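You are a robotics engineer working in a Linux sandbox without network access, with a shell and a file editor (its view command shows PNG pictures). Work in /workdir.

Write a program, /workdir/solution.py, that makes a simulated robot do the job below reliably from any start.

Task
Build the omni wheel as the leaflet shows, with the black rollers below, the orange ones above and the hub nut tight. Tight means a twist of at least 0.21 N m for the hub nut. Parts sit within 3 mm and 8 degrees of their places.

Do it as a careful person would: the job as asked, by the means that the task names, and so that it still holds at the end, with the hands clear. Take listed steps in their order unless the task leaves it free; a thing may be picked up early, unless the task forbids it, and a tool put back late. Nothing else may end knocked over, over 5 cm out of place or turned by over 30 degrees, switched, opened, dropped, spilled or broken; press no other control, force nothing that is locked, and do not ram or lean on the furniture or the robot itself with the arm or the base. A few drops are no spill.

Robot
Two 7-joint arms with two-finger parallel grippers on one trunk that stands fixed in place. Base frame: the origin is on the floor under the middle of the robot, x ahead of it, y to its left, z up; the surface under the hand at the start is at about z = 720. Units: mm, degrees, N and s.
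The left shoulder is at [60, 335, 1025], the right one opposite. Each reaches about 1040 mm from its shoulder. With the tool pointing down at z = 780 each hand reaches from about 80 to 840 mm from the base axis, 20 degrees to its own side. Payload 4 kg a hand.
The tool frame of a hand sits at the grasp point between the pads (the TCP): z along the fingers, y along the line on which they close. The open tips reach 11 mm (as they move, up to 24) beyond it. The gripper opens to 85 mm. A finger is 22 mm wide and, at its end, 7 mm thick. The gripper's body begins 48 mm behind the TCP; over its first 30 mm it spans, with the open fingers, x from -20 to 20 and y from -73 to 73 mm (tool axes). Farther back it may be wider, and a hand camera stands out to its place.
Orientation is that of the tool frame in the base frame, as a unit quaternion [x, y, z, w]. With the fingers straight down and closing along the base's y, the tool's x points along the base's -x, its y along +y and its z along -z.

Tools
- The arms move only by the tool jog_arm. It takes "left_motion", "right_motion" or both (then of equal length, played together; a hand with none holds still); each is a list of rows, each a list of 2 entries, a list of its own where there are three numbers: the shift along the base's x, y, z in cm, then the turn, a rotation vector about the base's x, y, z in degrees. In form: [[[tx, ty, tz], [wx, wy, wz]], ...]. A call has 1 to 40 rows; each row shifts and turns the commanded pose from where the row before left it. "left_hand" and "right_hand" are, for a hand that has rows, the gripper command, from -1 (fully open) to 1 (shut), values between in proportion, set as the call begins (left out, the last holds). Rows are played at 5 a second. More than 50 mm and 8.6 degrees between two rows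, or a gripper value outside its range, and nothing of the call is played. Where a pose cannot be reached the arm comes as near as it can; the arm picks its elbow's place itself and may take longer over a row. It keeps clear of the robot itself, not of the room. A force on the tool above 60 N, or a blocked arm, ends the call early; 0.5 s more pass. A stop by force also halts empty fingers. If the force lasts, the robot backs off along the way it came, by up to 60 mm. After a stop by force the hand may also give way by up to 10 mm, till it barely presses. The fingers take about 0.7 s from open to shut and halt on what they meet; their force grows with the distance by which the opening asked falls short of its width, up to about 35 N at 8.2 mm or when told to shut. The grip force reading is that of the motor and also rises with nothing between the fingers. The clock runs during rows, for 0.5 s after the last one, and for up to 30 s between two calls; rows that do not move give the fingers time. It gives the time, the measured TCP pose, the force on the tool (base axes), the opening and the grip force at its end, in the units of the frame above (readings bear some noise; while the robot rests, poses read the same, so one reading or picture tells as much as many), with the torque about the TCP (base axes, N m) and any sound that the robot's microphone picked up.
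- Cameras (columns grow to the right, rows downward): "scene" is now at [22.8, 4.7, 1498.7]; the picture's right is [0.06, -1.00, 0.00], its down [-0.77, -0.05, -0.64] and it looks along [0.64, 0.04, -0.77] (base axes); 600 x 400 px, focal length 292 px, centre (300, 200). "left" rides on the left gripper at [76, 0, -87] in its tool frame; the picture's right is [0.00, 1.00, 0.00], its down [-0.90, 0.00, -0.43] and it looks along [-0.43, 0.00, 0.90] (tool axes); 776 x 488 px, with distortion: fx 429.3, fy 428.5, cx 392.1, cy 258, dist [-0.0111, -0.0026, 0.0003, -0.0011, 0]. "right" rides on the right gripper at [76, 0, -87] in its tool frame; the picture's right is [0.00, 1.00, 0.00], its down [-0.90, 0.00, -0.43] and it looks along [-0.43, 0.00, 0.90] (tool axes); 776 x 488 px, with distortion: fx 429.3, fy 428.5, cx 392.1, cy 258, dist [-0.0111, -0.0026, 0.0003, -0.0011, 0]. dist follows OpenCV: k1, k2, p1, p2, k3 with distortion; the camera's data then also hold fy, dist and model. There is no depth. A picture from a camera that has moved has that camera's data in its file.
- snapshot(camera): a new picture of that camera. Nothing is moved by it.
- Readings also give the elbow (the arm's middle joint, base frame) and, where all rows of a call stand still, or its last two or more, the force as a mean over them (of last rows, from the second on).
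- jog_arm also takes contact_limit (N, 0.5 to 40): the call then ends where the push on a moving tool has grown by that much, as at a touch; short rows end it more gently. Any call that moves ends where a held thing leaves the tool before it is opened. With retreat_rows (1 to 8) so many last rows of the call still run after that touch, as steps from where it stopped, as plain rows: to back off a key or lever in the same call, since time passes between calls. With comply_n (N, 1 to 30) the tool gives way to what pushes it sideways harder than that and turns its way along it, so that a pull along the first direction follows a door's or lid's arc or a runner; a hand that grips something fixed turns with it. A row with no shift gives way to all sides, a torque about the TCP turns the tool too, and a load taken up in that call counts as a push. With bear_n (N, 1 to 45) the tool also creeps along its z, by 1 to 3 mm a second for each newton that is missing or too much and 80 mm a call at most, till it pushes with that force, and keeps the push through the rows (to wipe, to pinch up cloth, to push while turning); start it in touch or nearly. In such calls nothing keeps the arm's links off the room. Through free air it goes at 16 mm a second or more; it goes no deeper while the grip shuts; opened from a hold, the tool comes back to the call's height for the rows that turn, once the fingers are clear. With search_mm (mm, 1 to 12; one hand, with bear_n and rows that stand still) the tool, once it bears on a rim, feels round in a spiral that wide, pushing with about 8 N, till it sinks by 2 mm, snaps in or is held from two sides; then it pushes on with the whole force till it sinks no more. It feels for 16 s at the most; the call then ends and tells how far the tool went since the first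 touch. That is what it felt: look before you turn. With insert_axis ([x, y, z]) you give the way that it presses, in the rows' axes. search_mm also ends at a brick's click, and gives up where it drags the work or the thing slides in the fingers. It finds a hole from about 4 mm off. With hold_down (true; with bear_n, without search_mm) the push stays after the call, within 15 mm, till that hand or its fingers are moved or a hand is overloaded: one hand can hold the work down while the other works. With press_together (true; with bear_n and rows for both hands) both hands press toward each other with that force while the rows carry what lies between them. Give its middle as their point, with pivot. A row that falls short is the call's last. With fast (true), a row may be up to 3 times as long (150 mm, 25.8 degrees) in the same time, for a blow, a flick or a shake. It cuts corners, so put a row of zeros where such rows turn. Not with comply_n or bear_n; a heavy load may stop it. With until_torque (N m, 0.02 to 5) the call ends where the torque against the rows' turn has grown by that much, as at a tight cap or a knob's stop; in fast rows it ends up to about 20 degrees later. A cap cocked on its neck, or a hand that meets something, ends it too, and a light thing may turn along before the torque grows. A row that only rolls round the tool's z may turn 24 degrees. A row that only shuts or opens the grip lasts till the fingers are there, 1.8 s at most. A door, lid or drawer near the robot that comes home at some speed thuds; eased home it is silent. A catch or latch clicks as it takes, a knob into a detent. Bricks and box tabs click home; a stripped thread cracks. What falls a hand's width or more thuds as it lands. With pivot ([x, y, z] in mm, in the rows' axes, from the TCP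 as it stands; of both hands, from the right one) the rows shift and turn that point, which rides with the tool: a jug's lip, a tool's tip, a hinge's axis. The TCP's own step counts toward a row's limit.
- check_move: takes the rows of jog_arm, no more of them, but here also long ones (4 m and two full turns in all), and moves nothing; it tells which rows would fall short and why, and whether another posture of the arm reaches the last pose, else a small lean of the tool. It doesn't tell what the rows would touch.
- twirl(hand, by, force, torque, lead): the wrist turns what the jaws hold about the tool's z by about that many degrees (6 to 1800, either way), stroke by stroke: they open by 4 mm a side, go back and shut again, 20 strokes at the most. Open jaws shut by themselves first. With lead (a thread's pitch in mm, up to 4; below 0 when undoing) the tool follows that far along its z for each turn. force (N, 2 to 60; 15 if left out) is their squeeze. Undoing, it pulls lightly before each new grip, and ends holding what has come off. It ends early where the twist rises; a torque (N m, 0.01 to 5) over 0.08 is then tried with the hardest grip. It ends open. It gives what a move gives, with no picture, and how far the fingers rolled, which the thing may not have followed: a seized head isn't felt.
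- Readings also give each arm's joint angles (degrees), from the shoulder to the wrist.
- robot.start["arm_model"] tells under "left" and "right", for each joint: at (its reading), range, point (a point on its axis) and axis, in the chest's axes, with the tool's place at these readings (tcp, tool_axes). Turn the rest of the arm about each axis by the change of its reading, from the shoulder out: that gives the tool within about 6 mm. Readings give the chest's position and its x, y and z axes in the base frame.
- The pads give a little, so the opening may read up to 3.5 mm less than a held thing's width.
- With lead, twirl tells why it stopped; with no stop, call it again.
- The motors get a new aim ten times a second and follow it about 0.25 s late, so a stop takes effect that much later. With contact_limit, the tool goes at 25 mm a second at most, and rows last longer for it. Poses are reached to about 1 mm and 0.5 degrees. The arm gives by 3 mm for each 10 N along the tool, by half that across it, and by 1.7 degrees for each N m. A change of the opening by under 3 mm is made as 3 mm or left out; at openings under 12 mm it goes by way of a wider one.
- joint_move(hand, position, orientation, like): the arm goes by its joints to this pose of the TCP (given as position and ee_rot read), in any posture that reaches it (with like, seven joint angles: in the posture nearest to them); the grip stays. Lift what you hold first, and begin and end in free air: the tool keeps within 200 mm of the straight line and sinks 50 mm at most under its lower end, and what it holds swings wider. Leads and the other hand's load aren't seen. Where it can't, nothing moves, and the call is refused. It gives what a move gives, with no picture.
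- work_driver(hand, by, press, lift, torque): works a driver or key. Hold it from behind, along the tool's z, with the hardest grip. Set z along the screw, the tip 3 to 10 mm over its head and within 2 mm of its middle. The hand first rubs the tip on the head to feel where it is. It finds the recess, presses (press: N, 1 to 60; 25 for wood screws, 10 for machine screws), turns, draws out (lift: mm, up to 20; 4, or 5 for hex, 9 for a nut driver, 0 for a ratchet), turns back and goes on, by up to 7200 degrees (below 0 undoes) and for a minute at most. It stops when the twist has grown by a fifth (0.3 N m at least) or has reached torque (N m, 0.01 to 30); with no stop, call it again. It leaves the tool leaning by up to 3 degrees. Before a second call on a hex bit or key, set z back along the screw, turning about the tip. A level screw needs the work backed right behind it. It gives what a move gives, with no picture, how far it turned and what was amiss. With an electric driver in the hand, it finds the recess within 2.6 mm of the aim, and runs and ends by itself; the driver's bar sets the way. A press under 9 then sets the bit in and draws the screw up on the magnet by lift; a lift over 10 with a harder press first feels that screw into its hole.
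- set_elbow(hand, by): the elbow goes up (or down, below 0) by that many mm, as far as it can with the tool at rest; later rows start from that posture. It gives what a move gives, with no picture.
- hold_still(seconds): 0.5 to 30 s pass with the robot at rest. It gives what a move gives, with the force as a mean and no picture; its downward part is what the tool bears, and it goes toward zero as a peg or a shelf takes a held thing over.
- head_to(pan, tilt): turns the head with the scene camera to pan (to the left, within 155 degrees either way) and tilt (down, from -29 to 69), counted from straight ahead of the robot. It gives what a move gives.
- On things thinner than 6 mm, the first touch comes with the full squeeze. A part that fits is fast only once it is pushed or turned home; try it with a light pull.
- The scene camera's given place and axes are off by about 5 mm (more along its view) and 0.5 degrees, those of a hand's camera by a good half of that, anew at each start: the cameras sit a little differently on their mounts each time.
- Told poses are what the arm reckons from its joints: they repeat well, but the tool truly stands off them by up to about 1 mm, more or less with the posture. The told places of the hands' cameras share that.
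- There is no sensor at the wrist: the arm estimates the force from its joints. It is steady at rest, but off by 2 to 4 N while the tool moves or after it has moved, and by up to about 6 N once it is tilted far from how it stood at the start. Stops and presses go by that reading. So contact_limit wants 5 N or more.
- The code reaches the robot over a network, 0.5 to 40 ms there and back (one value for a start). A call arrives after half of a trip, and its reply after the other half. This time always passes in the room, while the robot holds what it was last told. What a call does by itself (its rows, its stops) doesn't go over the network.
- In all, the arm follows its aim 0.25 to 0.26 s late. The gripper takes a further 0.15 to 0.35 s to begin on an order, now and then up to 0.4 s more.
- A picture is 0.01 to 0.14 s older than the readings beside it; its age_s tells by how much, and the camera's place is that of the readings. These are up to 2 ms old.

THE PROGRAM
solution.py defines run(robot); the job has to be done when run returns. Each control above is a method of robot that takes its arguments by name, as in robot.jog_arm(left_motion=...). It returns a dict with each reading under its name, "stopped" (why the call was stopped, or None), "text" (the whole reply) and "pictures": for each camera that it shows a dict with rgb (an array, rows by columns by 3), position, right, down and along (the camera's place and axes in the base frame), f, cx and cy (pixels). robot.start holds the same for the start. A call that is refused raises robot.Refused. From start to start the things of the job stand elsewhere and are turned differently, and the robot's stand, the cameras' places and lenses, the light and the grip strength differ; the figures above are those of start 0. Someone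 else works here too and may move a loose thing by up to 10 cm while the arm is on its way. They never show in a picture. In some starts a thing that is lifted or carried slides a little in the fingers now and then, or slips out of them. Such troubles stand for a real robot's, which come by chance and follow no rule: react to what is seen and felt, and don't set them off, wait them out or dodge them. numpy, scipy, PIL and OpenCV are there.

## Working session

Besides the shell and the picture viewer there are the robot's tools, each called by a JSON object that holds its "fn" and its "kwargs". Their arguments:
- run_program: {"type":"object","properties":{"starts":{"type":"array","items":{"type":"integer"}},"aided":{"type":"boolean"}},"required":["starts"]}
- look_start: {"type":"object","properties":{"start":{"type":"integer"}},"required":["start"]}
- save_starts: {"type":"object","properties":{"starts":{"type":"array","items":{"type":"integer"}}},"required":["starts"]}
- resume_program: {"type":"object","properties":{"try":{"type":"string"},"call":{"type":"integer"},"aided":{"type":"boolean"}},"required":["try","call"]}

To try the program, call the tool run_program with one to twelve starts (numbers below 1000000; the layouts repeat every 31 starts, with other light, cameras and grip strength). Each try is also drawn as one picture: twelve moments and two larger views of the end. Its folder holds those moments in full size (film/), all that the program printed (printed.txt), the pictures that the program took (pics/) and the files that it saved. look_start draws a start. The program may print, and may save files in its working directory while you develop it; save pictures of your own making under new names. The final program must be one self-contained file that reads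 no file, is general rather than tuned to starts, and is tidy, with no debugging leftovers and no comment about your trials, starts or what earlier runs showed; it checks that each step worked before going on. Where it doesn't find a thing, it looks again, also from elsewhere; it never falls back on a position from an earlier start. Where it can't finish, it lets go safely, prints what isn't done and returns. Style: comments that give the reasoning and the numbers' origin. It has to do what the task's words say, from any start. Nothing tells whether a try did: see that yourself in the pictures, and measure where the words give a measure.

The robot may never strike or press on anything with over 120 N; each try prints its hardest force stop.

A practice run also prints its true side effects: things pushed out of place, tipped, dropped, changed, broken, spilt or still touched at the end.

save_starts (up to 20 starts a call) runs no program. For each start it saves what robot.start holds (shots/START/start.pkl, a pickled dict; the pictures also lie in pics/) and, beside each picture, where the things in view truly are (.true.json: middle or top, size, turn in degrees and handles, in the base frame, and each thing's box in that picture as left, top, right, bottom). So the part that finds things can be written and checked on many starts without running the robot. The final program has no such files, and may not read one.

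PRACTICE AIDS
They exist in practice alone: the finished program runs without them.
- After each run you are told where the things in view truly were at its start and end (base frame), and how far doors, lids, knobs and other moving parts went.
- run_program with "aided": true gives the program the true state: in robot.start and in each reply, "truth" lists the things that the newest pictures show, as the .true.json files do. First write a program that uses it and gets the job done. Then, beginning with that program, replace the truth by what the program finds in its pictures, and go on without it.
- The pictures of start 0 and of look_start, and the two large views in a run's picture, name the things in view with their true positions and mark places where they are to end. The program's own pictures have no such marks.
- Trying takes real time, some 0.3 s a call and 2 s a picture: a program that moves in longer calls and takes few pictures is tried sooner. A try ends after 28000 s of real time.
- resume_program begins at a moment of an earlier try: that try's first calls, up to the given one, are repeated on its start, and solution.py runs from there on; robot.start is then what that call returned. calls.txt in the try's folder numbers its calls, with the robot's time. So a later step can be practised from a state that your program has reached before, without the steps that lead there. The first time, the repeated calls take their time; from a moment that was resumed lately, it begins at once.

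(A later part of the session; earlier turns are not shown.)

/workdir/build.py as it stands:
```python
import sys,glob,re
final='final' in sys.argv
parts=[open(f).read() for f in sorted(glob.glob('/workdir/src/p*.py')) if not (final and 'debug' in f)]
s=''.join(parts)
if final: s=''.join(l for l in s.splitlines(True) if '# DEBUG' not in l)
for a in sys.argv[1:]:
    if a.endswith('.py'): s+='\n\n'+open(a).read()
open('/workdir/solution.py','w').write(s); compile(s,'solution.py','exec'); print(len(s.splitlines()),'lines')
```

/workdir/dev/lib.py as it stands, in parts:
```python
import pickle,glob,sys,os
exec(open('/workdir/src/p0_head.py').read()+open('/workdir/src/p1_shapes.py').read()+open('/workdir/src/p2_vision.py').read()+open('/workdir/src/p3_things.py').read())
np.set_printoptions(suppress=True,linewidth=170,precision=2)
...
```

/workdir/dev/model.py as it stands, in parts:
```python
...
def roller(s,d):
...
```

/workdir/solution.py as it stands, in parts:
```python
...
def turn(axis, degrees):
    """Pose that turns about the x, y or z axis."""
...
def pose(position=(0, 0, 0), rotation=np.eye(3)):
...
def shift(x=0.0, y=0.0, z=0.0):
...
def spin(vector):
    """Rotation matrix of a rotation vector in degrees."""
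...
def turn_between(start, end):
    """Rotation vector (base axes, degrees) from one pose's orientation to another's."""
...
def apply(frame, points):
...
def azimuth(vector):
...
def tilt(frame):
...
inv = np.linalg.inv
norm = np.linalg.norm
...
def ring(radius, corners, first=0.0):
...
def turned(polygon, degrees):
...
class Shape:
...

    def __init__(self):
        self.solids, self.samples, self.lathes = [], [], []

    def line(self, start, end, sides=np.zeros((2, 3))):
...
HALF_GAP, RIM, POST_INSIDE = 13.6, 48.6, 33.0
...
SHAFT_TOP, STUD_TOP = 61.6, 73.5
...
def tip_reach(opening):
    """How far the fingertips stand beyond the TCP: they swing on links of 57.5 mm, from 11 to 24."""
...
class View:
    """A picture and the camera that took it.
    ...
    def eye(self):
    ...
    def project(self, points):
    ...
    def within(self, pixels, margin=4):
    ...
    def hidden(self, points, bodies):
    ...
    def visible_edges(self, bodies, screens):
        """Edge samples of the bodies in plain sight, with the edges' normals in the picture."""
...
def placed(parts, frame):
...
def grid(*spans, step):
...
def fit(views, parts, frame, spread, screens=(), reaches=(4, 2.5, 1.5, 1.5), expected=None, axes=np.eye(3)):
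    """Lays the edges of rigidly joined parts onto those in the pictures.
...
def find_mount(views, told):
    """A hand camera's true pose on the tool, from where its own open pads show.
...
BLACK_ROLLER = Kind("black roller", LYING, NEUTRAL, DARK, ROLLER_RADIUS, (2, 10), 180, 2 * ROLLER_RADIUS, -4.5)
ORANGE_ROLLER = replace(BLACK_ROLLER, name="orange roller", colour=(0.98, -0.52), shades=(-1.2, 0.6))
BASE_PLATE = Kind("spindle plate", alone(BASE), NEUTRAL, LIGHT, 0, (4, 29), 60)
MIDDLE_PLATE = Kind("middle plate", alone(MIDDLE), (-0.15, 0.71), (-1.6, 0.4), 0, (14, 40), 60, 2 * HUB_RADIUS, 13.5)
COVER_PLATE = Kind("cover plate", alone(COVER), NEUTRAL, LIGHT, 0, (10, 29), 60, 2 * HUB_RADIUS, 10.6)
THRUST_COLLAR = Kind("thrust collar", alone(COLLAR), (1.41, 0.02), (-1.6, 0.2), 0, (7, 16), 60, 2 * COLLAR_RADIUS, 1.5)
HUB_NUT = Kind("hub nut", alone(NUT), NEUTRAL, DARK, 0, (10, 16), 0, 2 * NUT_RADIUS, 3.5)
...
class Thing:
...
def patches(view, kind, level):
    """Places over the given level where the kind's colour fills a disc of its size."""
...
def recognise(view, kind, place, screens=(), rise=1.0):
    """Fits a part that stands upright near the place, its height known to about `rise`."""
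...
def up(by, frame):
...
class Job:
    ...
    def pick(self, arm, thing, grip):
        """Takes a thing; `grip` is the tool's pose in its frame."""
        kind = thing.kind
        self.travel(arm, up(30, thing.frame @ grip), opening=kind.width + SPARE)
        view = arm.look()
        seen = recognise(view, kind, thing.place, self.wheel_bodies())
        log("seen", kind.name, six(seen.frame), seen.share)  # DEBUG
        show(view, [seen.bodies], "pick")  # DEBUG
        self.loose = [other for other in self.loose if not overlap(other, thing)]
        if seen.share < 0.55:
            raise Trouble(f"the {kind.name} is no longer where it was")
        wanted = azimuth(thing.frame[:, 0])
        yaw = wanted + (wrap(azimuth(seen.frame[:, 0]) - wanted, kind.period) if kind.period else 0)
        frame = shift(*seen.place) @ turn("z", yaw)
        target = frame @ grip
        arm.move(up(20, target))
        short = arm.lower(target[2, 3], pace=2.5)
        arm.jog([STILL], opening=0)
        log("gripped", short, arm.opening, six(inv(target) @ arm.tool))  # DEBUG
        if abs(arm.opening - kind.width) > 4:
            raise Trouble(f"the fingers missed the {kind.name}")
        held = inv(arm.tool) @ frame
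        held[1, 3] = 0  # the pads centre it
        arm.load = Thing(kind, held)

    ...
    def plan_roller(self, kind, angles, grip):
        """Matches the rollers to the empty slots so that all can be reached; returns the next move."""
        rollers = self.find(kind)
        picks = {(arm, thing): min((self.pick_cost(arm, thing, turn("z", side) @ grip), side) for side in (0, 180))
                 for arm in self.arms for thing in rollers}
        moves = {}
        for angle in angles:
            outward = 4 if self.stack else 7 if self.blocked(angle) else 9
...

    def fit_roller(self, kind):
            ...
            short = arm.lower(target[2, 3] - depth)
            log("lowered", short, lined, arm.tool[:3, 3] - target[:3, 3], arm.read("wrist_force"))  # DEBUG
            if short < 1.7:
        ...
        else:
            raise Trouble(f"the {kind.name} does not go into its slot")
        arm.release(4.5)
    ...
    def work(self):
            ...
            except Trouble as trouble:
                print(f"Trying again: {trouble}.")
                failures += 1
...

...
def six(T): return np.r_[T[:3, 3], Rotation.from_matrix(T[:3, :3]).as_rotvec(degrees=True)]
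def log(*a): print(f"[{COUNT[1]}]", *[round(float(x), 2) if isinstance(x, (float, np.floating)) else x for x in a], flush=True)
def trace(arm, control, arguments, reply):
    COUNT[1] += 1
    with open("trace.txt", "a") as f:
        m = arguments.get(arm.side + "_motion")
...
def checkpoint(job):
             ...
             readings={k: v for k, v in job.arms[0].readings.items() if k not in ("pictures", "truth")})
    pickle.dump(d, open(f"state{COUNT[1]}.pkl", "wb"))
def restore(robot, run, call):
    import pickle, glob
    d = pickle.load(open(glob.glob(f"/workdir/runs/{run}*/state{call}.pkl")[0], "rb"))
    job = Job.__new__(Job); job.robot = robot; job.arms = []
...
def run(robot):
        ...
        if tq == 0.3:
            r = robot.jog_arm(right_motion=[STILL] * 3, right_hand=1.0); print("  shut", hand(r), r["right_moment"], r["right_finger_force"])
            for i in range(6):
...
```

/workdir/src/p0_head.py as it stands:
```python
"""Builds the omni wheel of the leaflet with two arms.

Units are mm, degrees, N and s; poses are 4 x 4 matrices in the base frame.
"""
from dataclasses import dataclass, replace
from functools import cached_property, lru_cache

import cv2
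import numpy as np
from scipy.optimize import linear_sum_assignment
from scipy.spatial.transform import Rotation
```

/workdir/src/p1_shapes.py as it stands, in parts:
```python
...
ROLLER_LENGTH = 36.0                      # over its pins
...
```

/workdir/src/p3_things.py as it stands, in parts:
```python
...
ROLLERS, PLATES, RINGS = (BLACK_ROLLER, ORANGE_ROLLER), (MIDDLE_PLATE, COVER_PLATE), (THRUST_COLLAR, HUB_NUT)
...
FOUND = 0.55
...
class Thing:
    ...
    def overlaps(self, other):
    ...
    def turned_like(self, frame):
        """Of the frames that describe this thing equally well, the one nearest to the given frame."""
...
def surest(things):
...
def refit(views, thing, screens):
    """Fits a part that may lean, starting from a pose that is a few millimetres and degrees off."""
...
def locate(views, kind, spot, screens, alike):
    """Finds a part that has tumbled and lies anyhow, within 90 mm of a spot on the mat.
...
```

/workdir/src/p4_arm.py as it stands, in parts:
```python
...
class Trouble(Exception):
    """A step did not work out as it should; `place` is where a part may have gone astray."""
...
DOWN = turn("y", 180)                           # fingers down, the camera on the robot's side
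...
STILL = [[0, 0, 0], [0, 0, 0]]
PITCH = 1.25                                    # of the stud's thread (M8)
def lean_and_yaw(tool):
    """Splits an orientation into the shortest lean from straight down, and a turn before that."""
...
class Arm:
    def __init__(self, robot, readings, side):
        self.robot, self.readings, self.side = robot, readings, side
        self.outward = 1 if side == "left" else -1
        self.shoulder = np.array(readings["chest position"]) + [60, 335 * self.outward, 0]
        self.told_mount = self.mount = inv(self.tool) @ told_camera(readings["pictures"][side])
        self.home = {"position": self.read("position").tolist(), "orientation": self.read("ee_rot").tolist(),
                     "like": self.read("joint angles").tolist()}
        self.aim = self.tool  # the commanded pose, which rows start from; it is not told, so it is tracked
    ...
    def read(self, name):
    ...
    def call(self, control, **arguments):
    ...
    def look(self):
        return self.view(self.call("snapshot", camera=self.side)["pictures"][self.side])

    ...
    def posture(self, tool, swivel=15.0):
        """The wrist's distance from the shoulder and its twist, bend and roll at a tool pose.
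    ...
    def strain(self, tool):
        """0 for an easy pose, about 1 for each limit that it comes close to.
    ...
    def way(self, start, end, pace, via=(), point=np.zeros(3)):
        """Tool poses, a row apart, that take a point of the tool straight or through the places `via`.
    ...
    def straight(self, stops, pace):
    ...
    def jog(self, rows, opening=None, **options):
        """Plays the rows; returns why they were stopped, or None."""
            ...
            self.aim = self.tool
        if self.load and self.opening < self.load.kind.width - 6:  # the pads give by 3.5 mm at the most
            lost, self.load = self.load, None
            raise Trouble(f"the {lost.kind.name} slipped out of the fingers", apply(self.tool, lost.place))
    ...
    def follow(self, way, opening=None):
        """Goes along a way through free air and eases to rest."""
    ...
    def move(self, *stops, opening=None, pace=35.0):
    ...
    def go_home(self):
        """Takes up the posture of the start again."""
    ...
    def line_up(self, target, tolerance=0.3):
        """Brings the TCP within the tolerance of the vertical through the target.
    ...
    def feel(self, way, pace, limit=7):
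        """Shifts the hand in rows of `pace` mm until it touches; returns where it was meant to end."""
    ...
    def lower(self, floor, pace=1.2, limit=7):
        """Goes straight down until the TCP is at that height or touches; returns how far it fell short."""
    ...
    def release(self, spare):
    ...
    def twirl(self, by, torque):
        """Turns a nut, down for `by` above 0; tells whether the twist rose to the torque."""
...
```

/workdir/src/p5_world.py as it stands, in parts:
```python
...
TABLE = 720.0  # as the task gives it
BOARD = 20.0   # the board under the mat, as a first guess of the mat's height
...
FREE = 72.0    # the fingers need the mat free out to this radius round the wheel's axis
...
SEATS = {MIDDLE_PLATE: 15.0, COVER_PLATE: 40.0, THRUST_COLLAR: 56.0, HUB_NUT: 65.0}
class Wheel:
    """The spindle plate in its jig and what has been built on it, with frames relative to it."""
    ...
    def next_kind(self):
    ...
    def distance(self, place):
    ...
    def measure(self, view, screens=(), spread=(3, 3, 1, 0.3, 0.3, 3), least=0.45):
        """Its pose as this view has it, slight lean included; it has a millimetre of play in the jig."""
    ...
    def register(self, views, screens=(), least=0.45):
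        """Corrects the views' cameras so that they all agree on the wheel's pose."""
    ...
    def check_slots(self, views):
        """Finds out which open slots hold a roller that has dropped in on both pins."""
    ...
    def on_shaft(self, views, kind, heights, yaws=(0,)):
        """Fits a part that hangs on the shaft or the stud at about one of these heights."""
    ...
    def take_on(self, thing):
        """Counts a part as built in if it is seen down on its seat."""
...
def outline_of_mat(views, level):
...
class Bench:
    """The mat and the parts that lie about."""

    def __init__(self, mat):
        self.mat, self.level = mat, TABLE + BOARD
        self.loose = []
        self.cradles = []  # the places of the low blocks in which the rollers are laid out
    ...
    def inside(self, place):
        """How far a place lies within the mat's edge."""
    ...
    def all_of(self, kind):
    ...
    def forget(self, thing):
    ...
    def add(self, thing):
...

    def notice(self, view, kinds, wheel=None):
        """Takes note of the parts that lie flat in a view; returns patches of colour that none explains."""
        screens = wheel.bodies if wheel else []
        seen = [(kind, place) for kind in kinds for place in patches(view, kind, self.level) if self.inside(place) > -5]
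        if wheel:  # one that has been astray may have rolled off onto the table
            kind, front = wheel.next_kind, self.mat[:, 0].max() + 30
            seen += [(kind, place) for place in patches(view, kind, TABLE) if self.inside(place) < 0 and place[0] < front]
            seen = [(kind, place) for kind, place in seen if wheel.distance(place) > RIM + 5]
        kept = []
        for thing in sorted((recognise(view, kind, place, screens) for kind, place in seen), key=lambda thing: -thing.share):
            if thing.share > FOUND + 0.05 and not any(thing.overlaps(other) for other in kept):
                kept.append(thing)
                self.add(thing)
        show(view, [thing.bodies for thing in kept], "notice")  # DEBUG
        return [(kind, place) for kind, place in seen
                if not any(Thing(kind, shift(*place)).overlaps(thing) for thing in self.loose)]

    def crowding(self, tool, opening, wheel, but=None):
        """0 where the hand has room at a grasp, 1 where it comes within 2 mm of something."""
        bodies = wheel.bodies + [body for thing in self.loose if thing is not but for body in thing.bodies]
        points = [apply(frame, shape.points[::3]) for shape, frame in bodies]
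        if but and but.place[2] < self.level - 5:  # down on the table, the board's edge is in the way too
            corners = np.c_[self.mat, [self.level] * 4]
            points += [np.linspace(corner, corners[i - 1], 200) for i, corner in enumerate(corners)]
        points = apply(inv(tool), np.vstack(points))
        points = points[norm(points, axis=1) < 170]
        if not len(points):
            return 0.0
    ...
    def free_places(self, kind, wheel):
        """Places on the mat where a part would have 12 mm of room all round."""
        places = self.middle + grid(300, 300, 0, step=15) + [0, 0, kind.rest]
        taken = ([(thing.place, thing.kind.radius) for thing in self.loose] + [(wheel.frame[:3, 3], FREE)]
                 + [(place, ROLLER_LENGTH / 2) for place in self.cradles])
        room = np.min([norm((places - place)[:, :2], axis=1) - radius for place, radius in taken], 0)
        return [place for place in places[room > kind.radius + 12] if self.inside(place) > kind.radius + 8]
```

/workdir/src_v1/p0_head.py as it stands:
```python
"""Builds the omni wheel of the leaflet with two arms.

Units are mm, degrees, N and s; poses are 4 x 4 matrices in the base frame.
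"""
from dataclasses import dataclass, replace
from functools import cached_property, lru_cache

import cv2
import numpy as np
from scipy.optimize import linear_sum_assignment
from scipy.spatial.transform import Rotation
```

```bash
cd /workdir && cat > src/p6_job.py <<'E'


# ---------------------------------------------------------------- the job

SPARE = 9.0    # the fingers come down this much wider than a part
LOW = 45.0     # a part carried this far over the mat clears all that lies there, and can't fall far
CLEAR = 88.0   # fingertips or a part this far over the mat pass the stud
AWKWARD = 3.0  # a grasp that costs more is at the arm's very limits or has no room
TWIST = 0.3    # N m: safely over the 0.21 asked for, and under the 0.45 at which the pads slip on the nut
# The hand's pitches for building a part in, the best first. They let the camera see both the part
# and its place, and keep the fingers clear of the posts; the nut has to be turned, so it needs 0.
PITCHES = {BLACK_ROLLER: (33,), ORANGE_ROLLER: (33,), MIDDLE_PLATE: (-8, -14, -20, 0),
           COVER_PLATE: (-8, -14, -20, 0), THRUST_COLLAR: (25, 33, 15), HUB_NUT: (0,)}


@dataclass(frozen=True, eq=False)
class Grip:
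    tool: np.ndarray  # its pose in the part's frame
    width: float


@dataclass(frozen=True, eq=False)
class Plan:
    cost: float
    arm: Arm
    thing: Thing
    grip: Grip
    goal: np.ndarray = None  # the part's frame on the wheel
    slot: int = None


def cheapest(plans):
    return min(plans, key=lambda plan: plan.cost)


def grasp(kind, pitch, side=0):
    """The grip that closes along a part's y, turned by `side` about its z.

    A pitch above 0 leans the hand away from its camera. The lower round corner of the pads
    (radius 5.5) is put on the part's middle, so that they bear on as much of its height as can be.
    """
    width = ROLLER_LENGTH if kind in ROLLERS and side % 180 else kind.width
    corner = 5.5 * np.clip(pitch / 15, -1, 1)
    height = kind.grip + 5.5 + (5.5 - abs(corner)) * abs(np.sin(np.radians(pitch)))
    return Grip(turn("z", side) @ shift(z=height) @ turn("y", pitch) @ DOWN @ shift(corner, 0, 5.5 - tip_reach(width)),
                width)


def sides(kind):
    """The turns at which a part can be gripped; on the middle plate the fingers go in front of the gaps."""
    return range(30, 360, 60) if kind is MIDDLE_PLATE else range(0, 360, 90 if kind in ROLLERS else 20)


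def round_circle(start, end, radius, sense):
    """Corners of the shortest way between two points that passes a circle round the origin in that sense."""
    first, last = (np.degrees(np.arccos(min(radius / norm(point), 1))) for point in (start, end))
    sweep = sense * (azimuth(end) - azimuth(start)) % 360 - first - last
    return [turned((radius, 0), azimuth(start) + sense * (first + angle)) for angle in np.arange(0, sweep, 15)]


class Job:
    def __init__(self, robot):
        readings = dict(robot.start)
        self.robot = robot
        self.arms = [Arm(robot, readings, side) for side in ("left", "right")]
        self.bench, self.wheel = Bench(), None
        self.doubts = []  # places where a part may have gone astray
        self.stuck = 0    # rounds since the last part went in
        self.random = np.random.default_rng(0)

    def jitter(self):
        """A random cost that makes repeated attempts differ."""
        return self.random.uniform(0, 0.15 * min(self.stuck, 6))

    # ------------------------------------------------------------ moving

    def raised(self, tool, height=CLEAR):
        return up(max(self.bench.level + height + 28 - tool[2, 3], 0), tool)  # 28: the leaning fingertips

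    def withdraw(self, arm, height=CLEAR):
        arm.move(self.raised(arm.aim, height), pace=20)

    def park(self, arm):
        """Beside the robot's own shoulder, out of the other arm's way."""
        if not arm.parked:
            spot = shift(330, 500 * arm.outward, self.bench.level + 200) @ turn("z", 90 * arm.outward) @ DOWN
            arm.move(self.raised(arm.aim), spot)
            arm.parked = True

    def travel(self, arm, target, opening):
        """Takes an empty hand up, across and down."""
        for other in self.arms:
            if other is not arm:
                self.park(other)
        arm.move(self.raised(arm.aim), self.raised(target), target, opening=opening)

    def carry(self, arm, target):
        """Takes the held part low over the mat and round the wheel, where a slip does no harm.

        It goes over the wheel only where it comes from there, or the arm can't get round.
        """
        load, axis, pace = arm.load, self.wheel.frame[:2, 3], 25
        radius = RIM + load.kind.radius + 6

        def at(height, tool):
            return up(self.bench.level + height + load.kind.rest - apply(tool, load.place)[2], tool)

        def above(height, tool):
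            return max(at(height, tool), tool, key=lambda frame: frame[2, 3])

        ways = [(1, arm.straight([arm.aim, above(CLEAR, arm.aim), above(CLEAR, target), target], pace))]
        start, end = (apply(tool, load.place)[:2] - axis for tool in (arm.aim, target))
        if norm(start) > radius:
            outward = end if norm(end) > 20 else start
            outside = outward / norm(outward) * max(radius, norm(end))
            first, entry = at(LOW, arm.aim), shift(*(outside - end)) @ target
            for sense in (1, -1):
                via = [(*(axis + corner), apply(first, load.place)[2])
                       for corner in round_circle(start, outside, radius, sense)]
                ways.append((0, arm.straight([arm.aim, first], pace)
                             + arm.way(first, at(LOW, entry), pace, via, load.place)
                             + arm.straight([at(LOW, entry), above(LOW, entry), above(LOW, target), target], pace)))
        costs = [cost + max(map(arm.strain, way)) + len(way) / 200 for cost, way in ways]
        log("carry", np.array(costs))  # DEBUG
        arm.follow(ways[np.argmin(costs)][1])

    # ------------------------------------------------------------ looking

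    def look_at(self, target, distance, arms=None, slant=0, unlike=None):
        """A view of a place from that distance and slant, in which it shows above the fingers."""
        options = []
        for arm in arms or self.arms:
            for yaw, pitch in product(range(0, 360, 30), (-15, -5, 10, 25)):
                tool = turn("z", yaw) @ turn("y", pitch) @ DOWN
                camera = tool @ arm.mount
                tool = shift(*(target - apply(camera, [0, -0.12 * distance, distance]))) @ tool
                cost = ((np.degrees(np.arccos(-camera[2, 2])) - slant) / 20) ** 2 + arm.strain(tool)
                cost += 0.3 * arm.parked + norm(turn_between(arm.tool, tool)) / 300 + self.jitter()
                if unlike:
                    cost += 8 * max(0.8 - norm(camera[:3, 2] - unlike.frame[:3, 2]), 0) ** 2  # 0.8: 47 degrees apart
                options.append((cost, arm, tool))
        _, arm, tool = min(options, key=lambda option: option[0])
        self.travel(arm, tool, opening=85)
        return arm.look()

    def look_twice(self, place):
        first = self.look_at(place, 260, slant=30)
        return [first, self.look_at(place, 260, slant=30, unlike=first)]

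    def take_mat(self, views):
        self.bench.mat = outline_of_mat(views, self.bench.level)
        for arm in self.arms:
            arm.limit = self.bench.mat[:, 0].max() + 50  # the leaflet stands 55 mm behind the mat

    def prepare(self):
        """Finds the mat, the hand cameras' true places and the kit."""
        pictures = self.robot.start["pictures"]
        scene = pictures["scene"]
        if self.stuck:
            for arm in self.arms:
                self.park(arm)
            self.arms[0].call("head_to", pan=(0, 30, -30)[(self.stuck - 1) % 3], tilt=50)
            scene = self.arms[0].call("snapshot", camera="scene")["pictures"]["scene"]
        self.take_mat([View(scene)])
        views = []
        for arm in self.arms:
            view = self.look_at(self.bench.middle + [0, 130 * arm.outward, 0], 380, [arm])
            mount, share = find_mount([pictures[arm.side], view.picture], arm.opening, arm.told_mount)
            log("mount", (mount - arm.told_mount)[:3, 3], share)  # DEBUG
            if share < 0.7:
                raise Trouble(f"the {arm.side} camera does not show the pads")
            arm.mount, view.frame = mount, view.tool @ mount
            views.append(view)
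        self.take_mat(views)
        for view in views:
            self.bench.notice(view, (*PITCHES, BASE_PLATE))
        if not self.bench.all_of(BASE_PLATE):
            raise Trouble("the spindle plate is not to be seen")
        wheel = Wheel(surest(self.bench.all_of(BASE_PLATE)).frame)
        wheel.measure(self.look_at(apply(wheel.frame, [0, 0, 10]), 230), spread=(5, 5, 5, 0.3, 0.3, 5))
        self.wheel, self.bench.level = wheel, wheel.frame[2, 3]
        self.bench.loose = [thing for thing in self.bench.loose if thing.kind is not BASE_PLATE]
        self.bench.cradles = [thing.place for thing in self.bench.loose if thing.kind in ROLLERS]
        log("loose", len(self.bench.loose), "mat", self.bench.mat.min(0), self.bench.mat.max(0))  # DEBUG

    def missing(self):
        """Whether fewer of the parts that come next are known than are needed."""
        return len(self.bench.all_of(self.wheel.next_kind)) < max(len(self.wheel.empty_slots), 1)

    def examine(self, views, place):
        """Looks for a next part that does not lie flat."""
        kind = self.wheel.next_kind
        known = self.wheel.bodies + [body for thing in self.bench.loose for body in thing.bodies]
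        built = [Thing(part.kind, self.wheel.frame @ part.frame) for part in
                 (Thing(BASE_PLATE, np.eye(4)), *self.wheel.stack, *self.wheel.rollers.values())]
        alike = [body for thing in built + self.bench.loose for body in thing.bodies
                 if (thing.kind.colour, thing.kind.shades) == (kind.colour, kind.shades)]
        floor = self.bench.level if self.bench.inside(place) > 0 else TABLE
        thing = locate(views, kind, np.array([*place[:2], floor]), known, alike)
        log("located", kind.name, six(thing.frame), thing.share)  # DEBUG
        for view in views: show(view, [thing.bodies], "located", known)  # DEBUG
        if thing.share > FOUND:
            self.bench.add(thing)

    def search(self, spots):
        for spot in spots:
            if self.missing():
                view = self.look_at(np.array([*spot[:2], self.bench.level]), 350)
                for place in self.bench.notice(view, PITCHES, self.wheel)[:2]:
                    if self.missing():
                        self.examine(self.look_twice(place), place)

    def take_stock(self):
        """Finds out from two sides what is on the wheel and what lies by it."""
        wheel, kind = self.wheel, self.wheel.next_kind
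        views = self.look_twice(apply(wheel.frame, [0, 0, 30]))
        wheel.register(views, least=0.3)  # a part that is not known yet may hide much of it
        for view in views:
            self.bench.notice(view, PITCHES, wheel)
        if kind not in ROLLERS and self.missing():
            thing = wheel.on_shaft(views, kind, np.arange(SEATS[kind], STUD_TOP + 2, 4), range(0, kind.period or 1, 10))
            if kind is not HUB_NUT and wheel.take_on(thing):
                return
            if thing.share > FOUND:
                self.bench.add(thing)
        if kind in ROLLERS or not (self.missing() or self.in_the_way()):
            wheel.check_slots(views)
        if self.missing():
            self.examine(views, wheel.frame[:3, 3])

    def find_next(self):
        """Sees to it that the parts that come next are known."""
        halves, corners = [(0, 130, 0), (0, -130, 0)], list(product((-100, 100), (230, -230), (0,)))
        self.search(self.bench.middle + np.array(halves))
        if self.missing():
            self.take_stock()
        self.search(self.bench.middle + np.array(corners))
        if not self.bench.all_of(self.wheel.next_kind):
            raise Trouble(f"no {self.wheel.next_kind.name} is to be seen")

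    def measure_held(self, arm, view):
        """The held part's pose; it may have slid along the pads or swung between them."""
        kind, expected, closing = arm.load.kind, view.tool @ arm.load.frame, view.tool[:3, 1]
        axes = Rotation.align_vectors([closing, [0, 0, 1]], np.eye(3)[1:], [np.inf, 1])[0].as_matrix()
        swings = (0,) if kind in RINGS else (0, -5, 5)  # a ring's outline tells too little of its lean
        yaws = np.arange(-7.5, 8, 2.5) if kind.period == 60 else (0,)
        trials = [pose(expected[:3, 3], spin(swing * closing) @ spin([0, 0, yaw]) @ expected[:3, :3])
                  for swing, yaw in product(swings, yaws)]
        found = search(view, kind.parts, trials, (grid(4, 0, 4, step=0.5) + [0, 0, 3]) @ view.tool[:3, :3].T)
        spread = ((4, 0.3, 2, 0.01, 3, 0.5) if kind in ROLLERS else
                  (4, 0.3, 2, 0.5, 0.3 if kind in RINGS else 3, 5 if kind.period else 0.01))
        held = surest(Thing(kind, *fit([view], kind.parts, guess, spread, expected=expected, axes=axes))
                      for guess in (expected, found))
        log("held", six(inv(expected) @ held.frame), held.share)  # DEBUG
        if held.share < 0.45:
            show(view, [held.bodies], "badhold")  # DEBUG
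            raise Trouble(f"the {kind.name} does not sit in the fingers as it should")
        arm.load = Thing(kind, inv(view.tool) @ held.frame)
        return held

    def aim_at(self, arm, goal):
        """The tool pose that brings the held part to a frame on the wheel, from one picture of both.

        Errors of the camera's place then cancel, and so does the wheel's seeming lean.
        """
        view = arm.look()
        held = self.measure_held(arm, view)
        seen = self.wheel.measure(view, held.bodies)
        show(view, [held.bodies, placed(self.wheel.parts, seen)], "hover", held.bodies + self.wheel.screens)  # DEBUG
        return pose(apply(seen, goal[:3, 3]), (self.wheel.frame @ goal)[:3, :3]) @ inv(arm.load.frame)

    # ------------------------------------------------------------ picking up and putting down

    def pick_plan(self, arm, thing, grip):
        tool = thing.frame @ grip.tool
        cost = arm.strain(up(LOW, tool)) + self.bench.crowding(tool, grip.width + SPARE, self.wheel, thing)
        return Plan(cost + self.jitter(), arm, thing, grip)

    def easiest_pick(self, thing):
        """For merely moving a part, the hand may lean more and take a roller by its pins."""
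        pitches = (0, -15, 15, -25, 25) if thing.kind in PLATES else (25, 33, 15, 0, 50)
        plans = [(self.pick_plan(arm, thing, grasp(thing.kind, pitch, side)), pitches.index(pitch))
                 for arm, pitch, side in product(self.arms, pitches, sides(thing.kind))]
        return cheapest(replace(plan, cost=plan.cost + 0.1 * rank + 0.3 * (plan.grip.width != thing.kind.width))
                        for plan, rank in plans)

    def pick(self, plan):
        arm, thing, grip, kind = plan.arm, plan.thing, plan.grip, plan.thing.kind
        log("pick", kind.name, arm.side, round(plan.cost, 2), six(thing.frame), plan.slot)  # DEBUG
        self.travel(arm, thing.frame @ up(30, grip.tool), opening=grip.width + SPARE)
        view = arm.look()
        seen = recognise(view, kind, thing.place, self.wheel.bodies)
        if seen.share < FOUND + 0.1 or tilt(thing.frame) > 3:
            seen = surest([seen, refit([view], thing, self.wheel.bodies)])
        log("seen", six(seen.frame), seen.share)  # DEBUG
        show(view, [seen.bodies], "pick", self.wheel.bodies)  # DEBUG
        self.bench.forget(thing)
        if seen.share < FOUND:
            raise Trouble(f"the {kind.name} is no longer where it was", thing.place)
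        frame = seen.turned_like(thing.frame)
        if norm(seen.place - thing.place) > 8 or norm(turn_between(thing.frame, frame)) > 10:
            self.bench.add(seen)
            raise Trouble(f"the {kind.name} lies otherwise than it did")
        arm.move(frame @ up(20, grip.tool))
        end = arm.feel(-20 * frame[:3, 2], pace=2.5)
        if norm(arm.tool[:3, 3] - end) > 3.5:
            raise Trouble(f"the fingers met something on the way to the {kind.name}", thing.place)
        arm.jog([STILL], opening=0)
        log("gripped", arm.opening, six(inv(frame @ grip.tool) @ arm.tool))  # DEBUG
        if not -3.5 < arm.opening - grip.width < 2:
            arm.jog([STILL], opening=max(arm.opening, grip.width) + SPARE)
            raise Trouble(f"the fingers missed the {kind.name}", thing.place)
        held = inv(arm.tool) @ frame
        held[1, 3] = 0  # the pads centre it
        arm.load = Thing(kind, held)

    def put_down(self, arm):
        """Sets the held part on a free place of the mat, not far, and well within reach."""
        def remoteness(place):
            return max(place[0] - 620, 0) / 100 + norm(place[:2] - arm.aim[:2, 3]) / 300

        load, options = arm.load, []
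        for place in sorted(self.bench.free_places(load.kind, self.wheel), key=remoteness)[:24:2]:
            for by in range(-180, 180, 45):
                frame = shift(*place) @ turn("z", azimuth((arm.aim @ load.frame)[:, 0]) + by)
                tool = frame @ inv(load.frame)
                cost = arm.strain(tool) + self.bench.crowding(tool, arm.opening + SPARE, self.wheel)
                options.append((cost + remoteness(place) + abs(by) / 400, frame, tool))
        cost, frame, tool = min(options, key=lambda option: option[0])
        log("put down", cost, six(frame))  # DEBUG
        self.carry(arm, up(10, tool))
        arm.lower(tool[2, 3] - 0.5)
        arm.release(6)
        self.bench.add(Thing(load.kind, frame))
        self.withdraw(arm)

    def fetch(self, plan):
        """Picks up a part; one that lies awkwardly is only moved to a better place, and False returned."""
        needed = self.pick_plan(plan.arm, plan.thing, plan.grip).cost
        if needed > AWKWARD and (other := self.easiest_pick(plan.thing)).cost < needed - 1:
            self.pick(other)
            self.put_down(other.arm)
            return False
        self.pick(plan)
        return True

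    def in_the_way(self):
        return [thing for thing in self.bench.loose
                if self.wheel.distance(thing.place) < FREE + thing.kind.radius and not self.on_stud(thing)]

    def on_stud(self, thing):
        return thing.kind is self.wheel.next_kind is HUB_NUT and self.wheel.distance(thing.place) < 3

    # ------------------------------------------------------------ rollers

    def over_block(self, angle):
        """Two of the lower slots have a block of the jig right where the outer finger comes down."""
        return angle % 180 == 90

    def plan_roller(self, kind):
        """Matches the rollers to the empty slots so that all can be reached; returns the next move."""
        wheel, rollers, pitch = self.wheel, self.bench.all_of(kind), PITCHES[kind][0]
        picks = {(arm, thing): cheapest(self.pick_plan(arm, thing, grasp(kind, pitch, side)) for side in (0, 180))
                 for arm, thing in product(self.arms, rollers)}
        table = []
        for angle in wheel.empty_slots:
            # The hand leans outward, so that the inner finger passes the shaft.
            slot = wheel.slot(angle) @ turn("x", 4 if wheel.stack else 7 if self.over_block(angle) else 9)
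            table.append([cheapest(
                replace(pick, goal=goal, slot=angle, cost=pick.cost + 0.2 * arm.parked
                        + arm.strain(up(LOW, wheel.frame @ goal @ pick.grip.tool)))
                for arm in self.arms for pick in [picks[arm, thing]] for goal in (slot, slot @ turn("z", 180)))
                for thing in rollers])
        rows, columns = linear_sum_assignment([[min(plan.cost, 20) for plan in plans] for plans in table])
        return min((table[i][j] for i, j in zip(rows, columns)),
                   key=lambda plan: (plan.cost > AWKWARD, plan.arm.parked, plan.cost))

    def fit_roller(self, kind):
        plan, wheel = self.plan_roller(kind), self.wheel
        if not self.fetch(plan):
            return
        arm, count = plan.arm, wheel.count
        # The pins are led into the slots as far as the fingers can go; they drop the last 3 mm.
        depth = -0.3 if self.over_block(plan.slot) else 1.0
        self.carry(arm, up(16, wheel.frame @ plan.goal @ plan.grip.tool))
        for _ in range(4):
            target = self.aim_at(arm, plan.goal)
            arm.line_up(up(9.5, target))
            short = arm.lower(target[2, 3] - depth)
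            log("lowered", short, arm.tool[:3, 3] - target[:3, 3], arm.read("wrist_force"))  # DEBUG
            if short < 1.7:
                break
            arm.move(up(16, target), pace=10)
        else:
            raise Trouble(f"the {kind.name} does not go into its slot", wheel.frame[:3, 3])
        arm.release(4)
        self.withdraw(arm)
        view = self.look_at(apply(wheel.frame, plan.goal[:3, 3] * [0.3, 0.3, 1]), 215, [arm], slant=33)
        wheel.register([view])
        wheel.check_slots([view])
        show(view, [placed(roller.bodies, wheel.frame) for roller in wheel.rollers.values()], "slots", wheel.bodies)  # DEBUG
        if wheel.count != count + 1:
            raise Trouble(f"a {kind.name} is not seen in its slot", wheel.frame[:3, 3])

    # ------------------------------------------------------------ parts on the shaft

    def plan_stacking(self, kind):
        """The grip, and which of the hexagon's six turns, that suit an arm at both ends of the way."""
        thing, plans = self.bench.all_of(kind)[0], []
        for arm, pitch, side in product(self.arms, PITCHES[kind], sides(kind)):
            pick = self.pick_plan(arm, thing, grasp(kind, pitch, side))
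            roll = arm.posture(thing.frame @ pick.grip.tool)[3]
            for yaw in range(0, 360, 60):
                tool = up(CLEAR, self.wheel.frame @ turn("z", yaw) @ pick.grip.tool)
                cost = arm.strain(tool) + abs(arm.posture(tool)[3] - roll) / 500 + 0.1 * PITCHES[kind].index(pitch)
                plans.append(replace(pick, cost=pick.cost + cost, goal=turn("z", yaw)))
        return cheapest(plans)

    def fit_plate(self, kind):
        """Threads a plate or the collar over the stud and onto the hexagon, and leads it down to its seat."""
        plan, wheel = self.plan_stacking(kind), self.wheel
        if not self.fetch(plan):
            return
        arm, goal, stud = plan.arm, up(SHAFT_TOP, plan.goal), STUD_TOP - SHAFT_TOP
        self.carry(arm, up(stud + 10, wheel.frame @ goal @ plan.grip.tool))
        target = self.aim_at(arm, goal)
        arm.move(up(stud + 4, target))
        if arm.lower(target[2, 3] + 2, pace=2.5) > 2.5:
            raise Trouble(f"the {kind.name} does not pass the stud", wheel.frame[:3, 3])
        for _ in range(6):
            target = self.aim_at(arm, goal)
            arm.line_up(up(1.5, target))
            short = arm.lower(target[2, 3] - 5, pace=0.7)
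            log("entered", short, arm.tool[:3, 3] - target[:3, 3], arm.read("wrist_force"))  # DEBUG
            if short < 2:
                break
            arm.move(up(2, target), pace=5)
        else:
            raise Trouble(f"the {kind.name} does not go onto the hexagon", wheel.frame[:3, 3])
        floor = target[2, 3] - SHAFT_TOP + SEATS[kind] - 0.7  # a light touch, as the arm gives
        if arm.lower(floor, pace=2) > 2.2 and arm.lower(floor, limit=12) > 2.2:
            raise Trouble(f"the {kind.name} does not go down to its seat", wheel.frame[:3, 3])
        log("lowered", arm.tool[2, 3] - floor, arm.read("wrist_force"))  # DEBUG
        arm.release(6)
        self.withdraw(arm)
        seat = wheel.frame @ shift(z=SEATS[kind])
        view = self.look_at(seat[:3, 3], 215, [arm], slant=40)
        wheel.register([view], placed(kind.parts, seat))
        if not wheel.take_on(wheel.on_shaft([view], kind, [SEATS[kind]])):
            raise Trouble(f"the {kind.name} is not seen on its seat", wheel.frame[:3, 3])

    def fit_nut(self, kind):
        plan = self.plan_stacking(kind)
        arm, goal = plan.arm, up(STUD_TOP, plan.goal)
        if self.on_stud(plan.thing):
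            self.travel(arm, plan.thing.frame @ plan.grip.tool, opening=kind.width + 2 * SPARE)
            self.bench.forget(plan.thing)
        elif self.fetch(plan):
            self.carry(arm, up(10, self.wheel.frame @ goal @ plan.grip.tool))
            arm.move(up(3, self.aim_at(arm, goal)), pace=5)
            target = self.aim_at(arm, goal)
            arm.line_up(up(1.5, target), 0.2)
            # It sinks 2 mm onto the stud's tip, and the arm gives as much before it stops.
            short = arm.lower(target[2, 3] - 6, pace=0.7, limit=5)
            log("nut on", short, arm.tool[:3, 3] - target[:3, 3], arm.read("wrist_force"))  # DEBUG
            checkpoint(self)  # DEBUG
        else:
            return
        self.tighten(arm)

    def tighten(self, arm):
        """Runs the nut down two turns at a time, until the twist is there twice running with no gap left."""
        wheel, seat, grip = self.wheel, SEATS[HUB_NUT], grasp(HUB_NUT, 0)
        gap, torque, stops = STUD_TOP - seat, TWIST, 0
        for _ in range(10):
            risen = arm.twirl(min(720, 200 + 360 * max(gap, 0) / PITCH), torque)
            stops = stops + 1 if risen else 0
            if gap < 0.3 and not risen:  # weak fingers slip before the twist is there
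                torque = max(torque - 0.03, 0.24)
            view = arm.look()
            wheel.measure(view, placed(HUB_NUT.parts, wheel.frame @ shift(z=seat + gap / 2)))
            nut = wheel.on_shaft([view], HUB_NUT, np.arange(seat, STUD_TOP, 3))
            gap = wheel.gap(nut)
            log("twirl", risen, "gap", gap)  # DEBUG
            if nut.share < 0.45:
                raise Trouble("the hub nut is not seen on the stud", wheel.frame[:3, 3])
            if stops >= 2 and wheel.take_on(nut):
                return self.withdraw(arm)
            # Twirling lets the hand wander and lean a little.
            arm.move(shift(*nut.place) @ turn("z", lean_and_yaw(arm.aim)[1]) @ grip.tool, pace=5)
            if stops >= 2 and gap > 1.5:
                arm.twirl(-1440, 0.45)
                if arm.opening < HUB_NUT.width + 3:
                    arm.load = Thing(HUB_NUT, inv(grip.tool))
                raise Trouble("the hub nut binds before it is down", wheel.frame[:3, 3])
        raise Trouble("the hub nut does not get tight", wheel.frame[:3, 3])

    # ------------------------------------------------------------ the whole

    def put_right(self):
        """After trouble, frees the hands and looks at what it has left behind."""
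        for arm in self.arms:
            if arm.load:
                self.put_down(arm)
            if arm.astray:
                self.withdraw(arm, 200)
                arm.go_home()
        if self.wheel:
            if any(self.wheel.distance(place) < 110 for place in self.doubts):
                self.take_stock()
            if not self.done:
                self.search(self.doubts[::-1])
        self.doubts = []

    def step(self):
        self.put_right()
        if not self.wheel:
            self.prepare()
        if self.done:
            return
        self.find_next()
        if things := self.in_the_way():
            plan = cheapest(map(self.easiest_pick, things))
            self.pick(plan)
            self.doubts.append(self.wheel.frame[:3, 3])  # it may have disturbed or hidden something
            self.put_down(plan.arm)
        else:
            kind = self.wheel.next_kind
            (self.fit_roller if kind in ROLLERS else self.fit_nut if kind is HUB_NUT else self.fit_plate)(kind)

    @property
    def done(self):
        return self.wheel is not None and self.wheel.next_kind is None

    def work(self):
        most = 0
        while not self.done and self.stuck < 14:
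            checkpoint(self)  # DEBUG
            try:
                self.step()
            except Trouble as trouble:
                print(f"Trying again: {trouble}.")
                log("TROUBLE", trouble)  # DEBUG
                if trouble.place is not None:
                    self.doubts.append(trouble.place)
            count = self.wheel.count if self.wheel else 0
            self.stuck, most = (0, count) if count > most else (self.stuck + 1, most)

    def let_go(self):
        """Leaves both hands empty and away from the work."""
        for arm in self.arms:
            with suppress(Trouble):
                if arm.load:
                    self.put_down(arm)
            with suppress(Trouble):
                if arm.load:  # it did not get to a free place: set the part on what is below
                    arm.lower(self.bench.level)
                    arm.release(6)
                self.park(arm)

    def report(self):
        if self.done:
            return "The wheel is built and its hub nut is tight."
        if not self.wheel:
            return "Not done: the kit was not found, so nothing is built."
        return f"Not done: {self.wheel.count} of 16 parts are in; next would be a {self.wheel.next_kind.name}."


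def run(robot):
    job = Job(robot)
    try:
        job.work()
    finally:
        job.let_go()
        print(job.report())
E
python3 - <<'E'
p='/workdir/src/p0_head.py'; s=open(p).read()
s=s.replace("from dataclasses import","from contextlib import suppress\nfrom dataclasses import").replace("lru_cache\n","lru_cache\nfrom itertools import product\n",1)
open(p,'w').write(s)
p='/workdir/src/p4_arm.py'; s=open(p).read()
s=s.replace("""        if self.load and self.opening < self.load.kind.width - 6:  # the pads give by 3.5 mm at the most
""","""        # The pads give by 3.5 mm at the most.
        if self.load and (self.opening < self.load.kind.width - 6 or "left the tool" in (stopped or "")):
""")
open(p,'w').write(s)
p='/workdir/src/p5_world.py'; s=open(p).read()
s=s.replace("""    def __init__(self, mat):
        self.mat, self.level = mat, TABLE + BOARD
""","""    def __init__(self):
        self.mat, self.level = None, TABLE + BOARD  # its corners and its height
""")
a=s.index("    def notice("); b=s.index("    def crowding(")
s=s[:a]+'''    def notice(self, view, kinds, wheel=None):
        """Takes note of the parts that lie flat in a view, and of those that are gone.

        Returns the places where the colour of the wheel's next part shows and nothing explains it.
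        """
        screens, wanted = (wheel.bodies, wheel.next_kind) if wheel else ([], None)
        seen = [Thing(kind, shift(*place)) for kind in kinds for place in patches(view, kind, self.level)
                if self.inside(place) > -5]
        if wheel:  # a part that went astray may have rolled off onto the table
            seen += [Thing(wanted, shift(*place)) for place in patches(view, wanted, TABLE)
                     if self.inside(place) < 0 and place[0] < self.mat[:, 0].max() + 30]
            seen = [patch for patch in seen if wheel.distance(patch.place) > RIM + 5]
        for thing in self.loose:
            rim = thing.place + np.c_[ring(thing.kind.radius, 8), np.zeros(8)]
            in_sight = view.within(view.project(rim)).all() and not view.hidden(rim, view.fingers + screens).any()
            if in_sight and not any(patch.kind is thing.kind and patch.overlaps(thing) for patch in seen):
                self.forget(thing)
        kept = []
        for thing in sorted((recognise(view, patch.kind, patch.place, screens) for patch in seen),
                            key=lambda thing: -thing.share):
            if thing.share > FOUND + 0.05 and not any(map(thing.overlaps, kept)):
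                kept.append(thing)
                self.add(thing)
        show(view, [thing.bodies for thing in kept], "notice")  # DEBUG
        return [patch.place for patch in seen if patch.kind is wanted and not any(map(patch.overlaps, self.loose))]

'''+s[b:]
s=s.replace('''        """Places on the mat where a part would have 12 mm of room all round."""
        places = self.middle + grid(300, 300, 0, step=15) + [0, 0, kind.rest]
''','''        """Places on the mat where a part would have 12 mm of room all round, or else the roomiest."""
        places = np.array([place for place in self.middle + grid(300, 300, 0, step=15) + [0, 0, kind.rest]
                           if self.inside(place) > kind.radius + 8])
''').replace("        return [place for place in places[room > kind.radius + 12] if self.inside(place) > kind.radius + 8]\n","        return places[room > min(kind.radius + 12, room.max() - 3)]\n")
open(p,'w').write(s)
E
cat > src/p9_debug.py <<'E'


# DEBUG helpers
np.set_printoptions(suppress=True, linewidth=200, precision=2)
COUNT = [0, 0]
def six(T): return np.r_[T[:3, 3], Rotation.from_matrix(T[:3, :3]).as_rotvec(degrees=True)]
def log(*a):
    with open("log.txt", "a") as f: print(f"[{COUNT[1]}]", *[round(float(x), 2) if isinstance(x, (float, np.floating)) else x for x in a], file=f)
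def trace(arm, control, arguments, reply):
    COUNT[1] += 1
    with open("trace.txt", "a") as f:
        m = arguments.get(arm.side + "_motion")
        extra = {k: v for k, v in arguments.items() if not k.endswith("_motion")}
        print(COUNT[1], arm.side[0], control, len(m) if m else "", extra, "t", reply.get("time"), arm.read("position"), "F", arm.read("wrist_force"), "M", arm.read("moment"),
              "o", arm.opening, "ff", arm.read("finger_force"), "J", arm.read("joint angles").round().astype(int), "model", np.round(arm.posture(arm.tool)).astype(int), "E", arm.read("elbow").round().astype(int), (reply.get("stopped") or "")[:90],
              reply.get("fingers rolled", ""), {k: v for k, v in reply.items() if "sound" in k or "hear" in k} or "", file=f)
def show(v, groups, label, screens=()):
    import pickle
    COUNT[0] += 1
    name = f"v{COUNT[1]:03d}_{label}" + ("" if label not in ("notice", "located") else str(COUNT[0]))
    uvs = [v.project(v.visible_edges(g, [s for s in screens if not any(s[0] is b[0] and np.allclose(s[1], b[1], atol=2) for b in g)])[0]) for g in groups]
    im = v.rgb.astype(float); im = (255 * np.clip(im / np.percentile(im, 99.5), 0, 1) ** .75).astype(np.uint8)
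    im = cv2.resize(im, None, fx=2, fy=2, interpolation=cv2.INTER_CUBIC)
    for uv, col in zip(uvs, [(255, 0, 0), (255, 255, 0), (0, 255, 255), (255, 0, 255)] * 9):
        for p in (uv + .5) * 2 - .5: cv2.circle(im, (int(round(p[0])), int(round(p[1]))), 1, col, -1)
    cv2.putText(im, name, (4, 18), 0, 0.6, (255, 255, 0), 1)
    cv2.imwrite(name + ".jpg", im[:, :, ::-1], [cv2.IMWRITE_JPEG_QUALITY, 80])
    ok, png = cv2.imencode(".png", v.rgb)
    pickle.dump(dict(png=png, frame=v.frame, focal=v.focal, centre=v.centre, dist=v.dist, tool=v.tool, opening=v.opening,
                     groups=[[f for s, f in g] for g in groups]), open(name + ".pkl", "wb"))
KINDS = {k.name: k for k in (*PITCHES, BASE_PLATE)}
def pack(v):
    if isinstance(v, Thing): return ("THING", v.kind.name, v.frame, v.share)
    if isinstance(v, (Wheel, Bench)): return ("OBJ", type(v).__name__, pack(vars(v)), 0)
    if isinstance(v, list): return [pack(x) for x in v]
    if isinstance(v, dict): return {k: pack(x) for k, x in v.items()}
    return v
def unpack(v):
    if isinstance(v, tuple) and len(v) == 4 and isinstance(v[0], str):
        if v[0] == "THING": return Thing(KINDS[v[1]], v[2], v[3])
        if v[0] == "OBJ":
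            o = object.__new__(globals()[v[1]]); vars(o).update(unpack(v[2])); return o
    if isinstance(v, list): return [unpack(x) for x in v]
    if isinstance(v, dict): return {k: unpack(x) for k, x in v.items()}
    return v
def checkpoint(job):
    import pickle
    d = dict(job={k: pack(v) for k, v in vars(job).items() if k not in ("robot", "arms")},
             arms=[{k: pack(v) for k, v in vars(a).items() if k not in ("robot", "readings")} for a in job.arms],
             readings={k: v for k, v in job.arms[0].readings.items() if k not in ("pictures", "truth")})
    pickle.dump(d, open(f"state{COUNT[1]}.pkl", "wb"))
def restore(robot, run, call):
    import pickle, glob
    d = pickle.load(open(glob.glob(f"/workdir/runs/{run}*/state{call}.pkl")[0], "rb"))
    job = Job.__new__(Job); job.robot = robot; job.arms = []
    vars(job).update({k: unpack(v) for k, v in d["job"].items()})
    readings = dict(d["readings"]); readings.update(robot.start)
    for a in d["arms"]:
        arm = Arm.__new__(Arm); arm.robot, arm.readings = robot, readings
        vars(arm).update({k: unpack(v) for k, v in a.items()}); job.arms.append(arm)
    COUNT[1] = call
    return job
E
python3 build.py && python3 -m pyflakes solution.py 2>&1 | head
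```

```text
1767 lines
python3.13: No module named pyflakes
```

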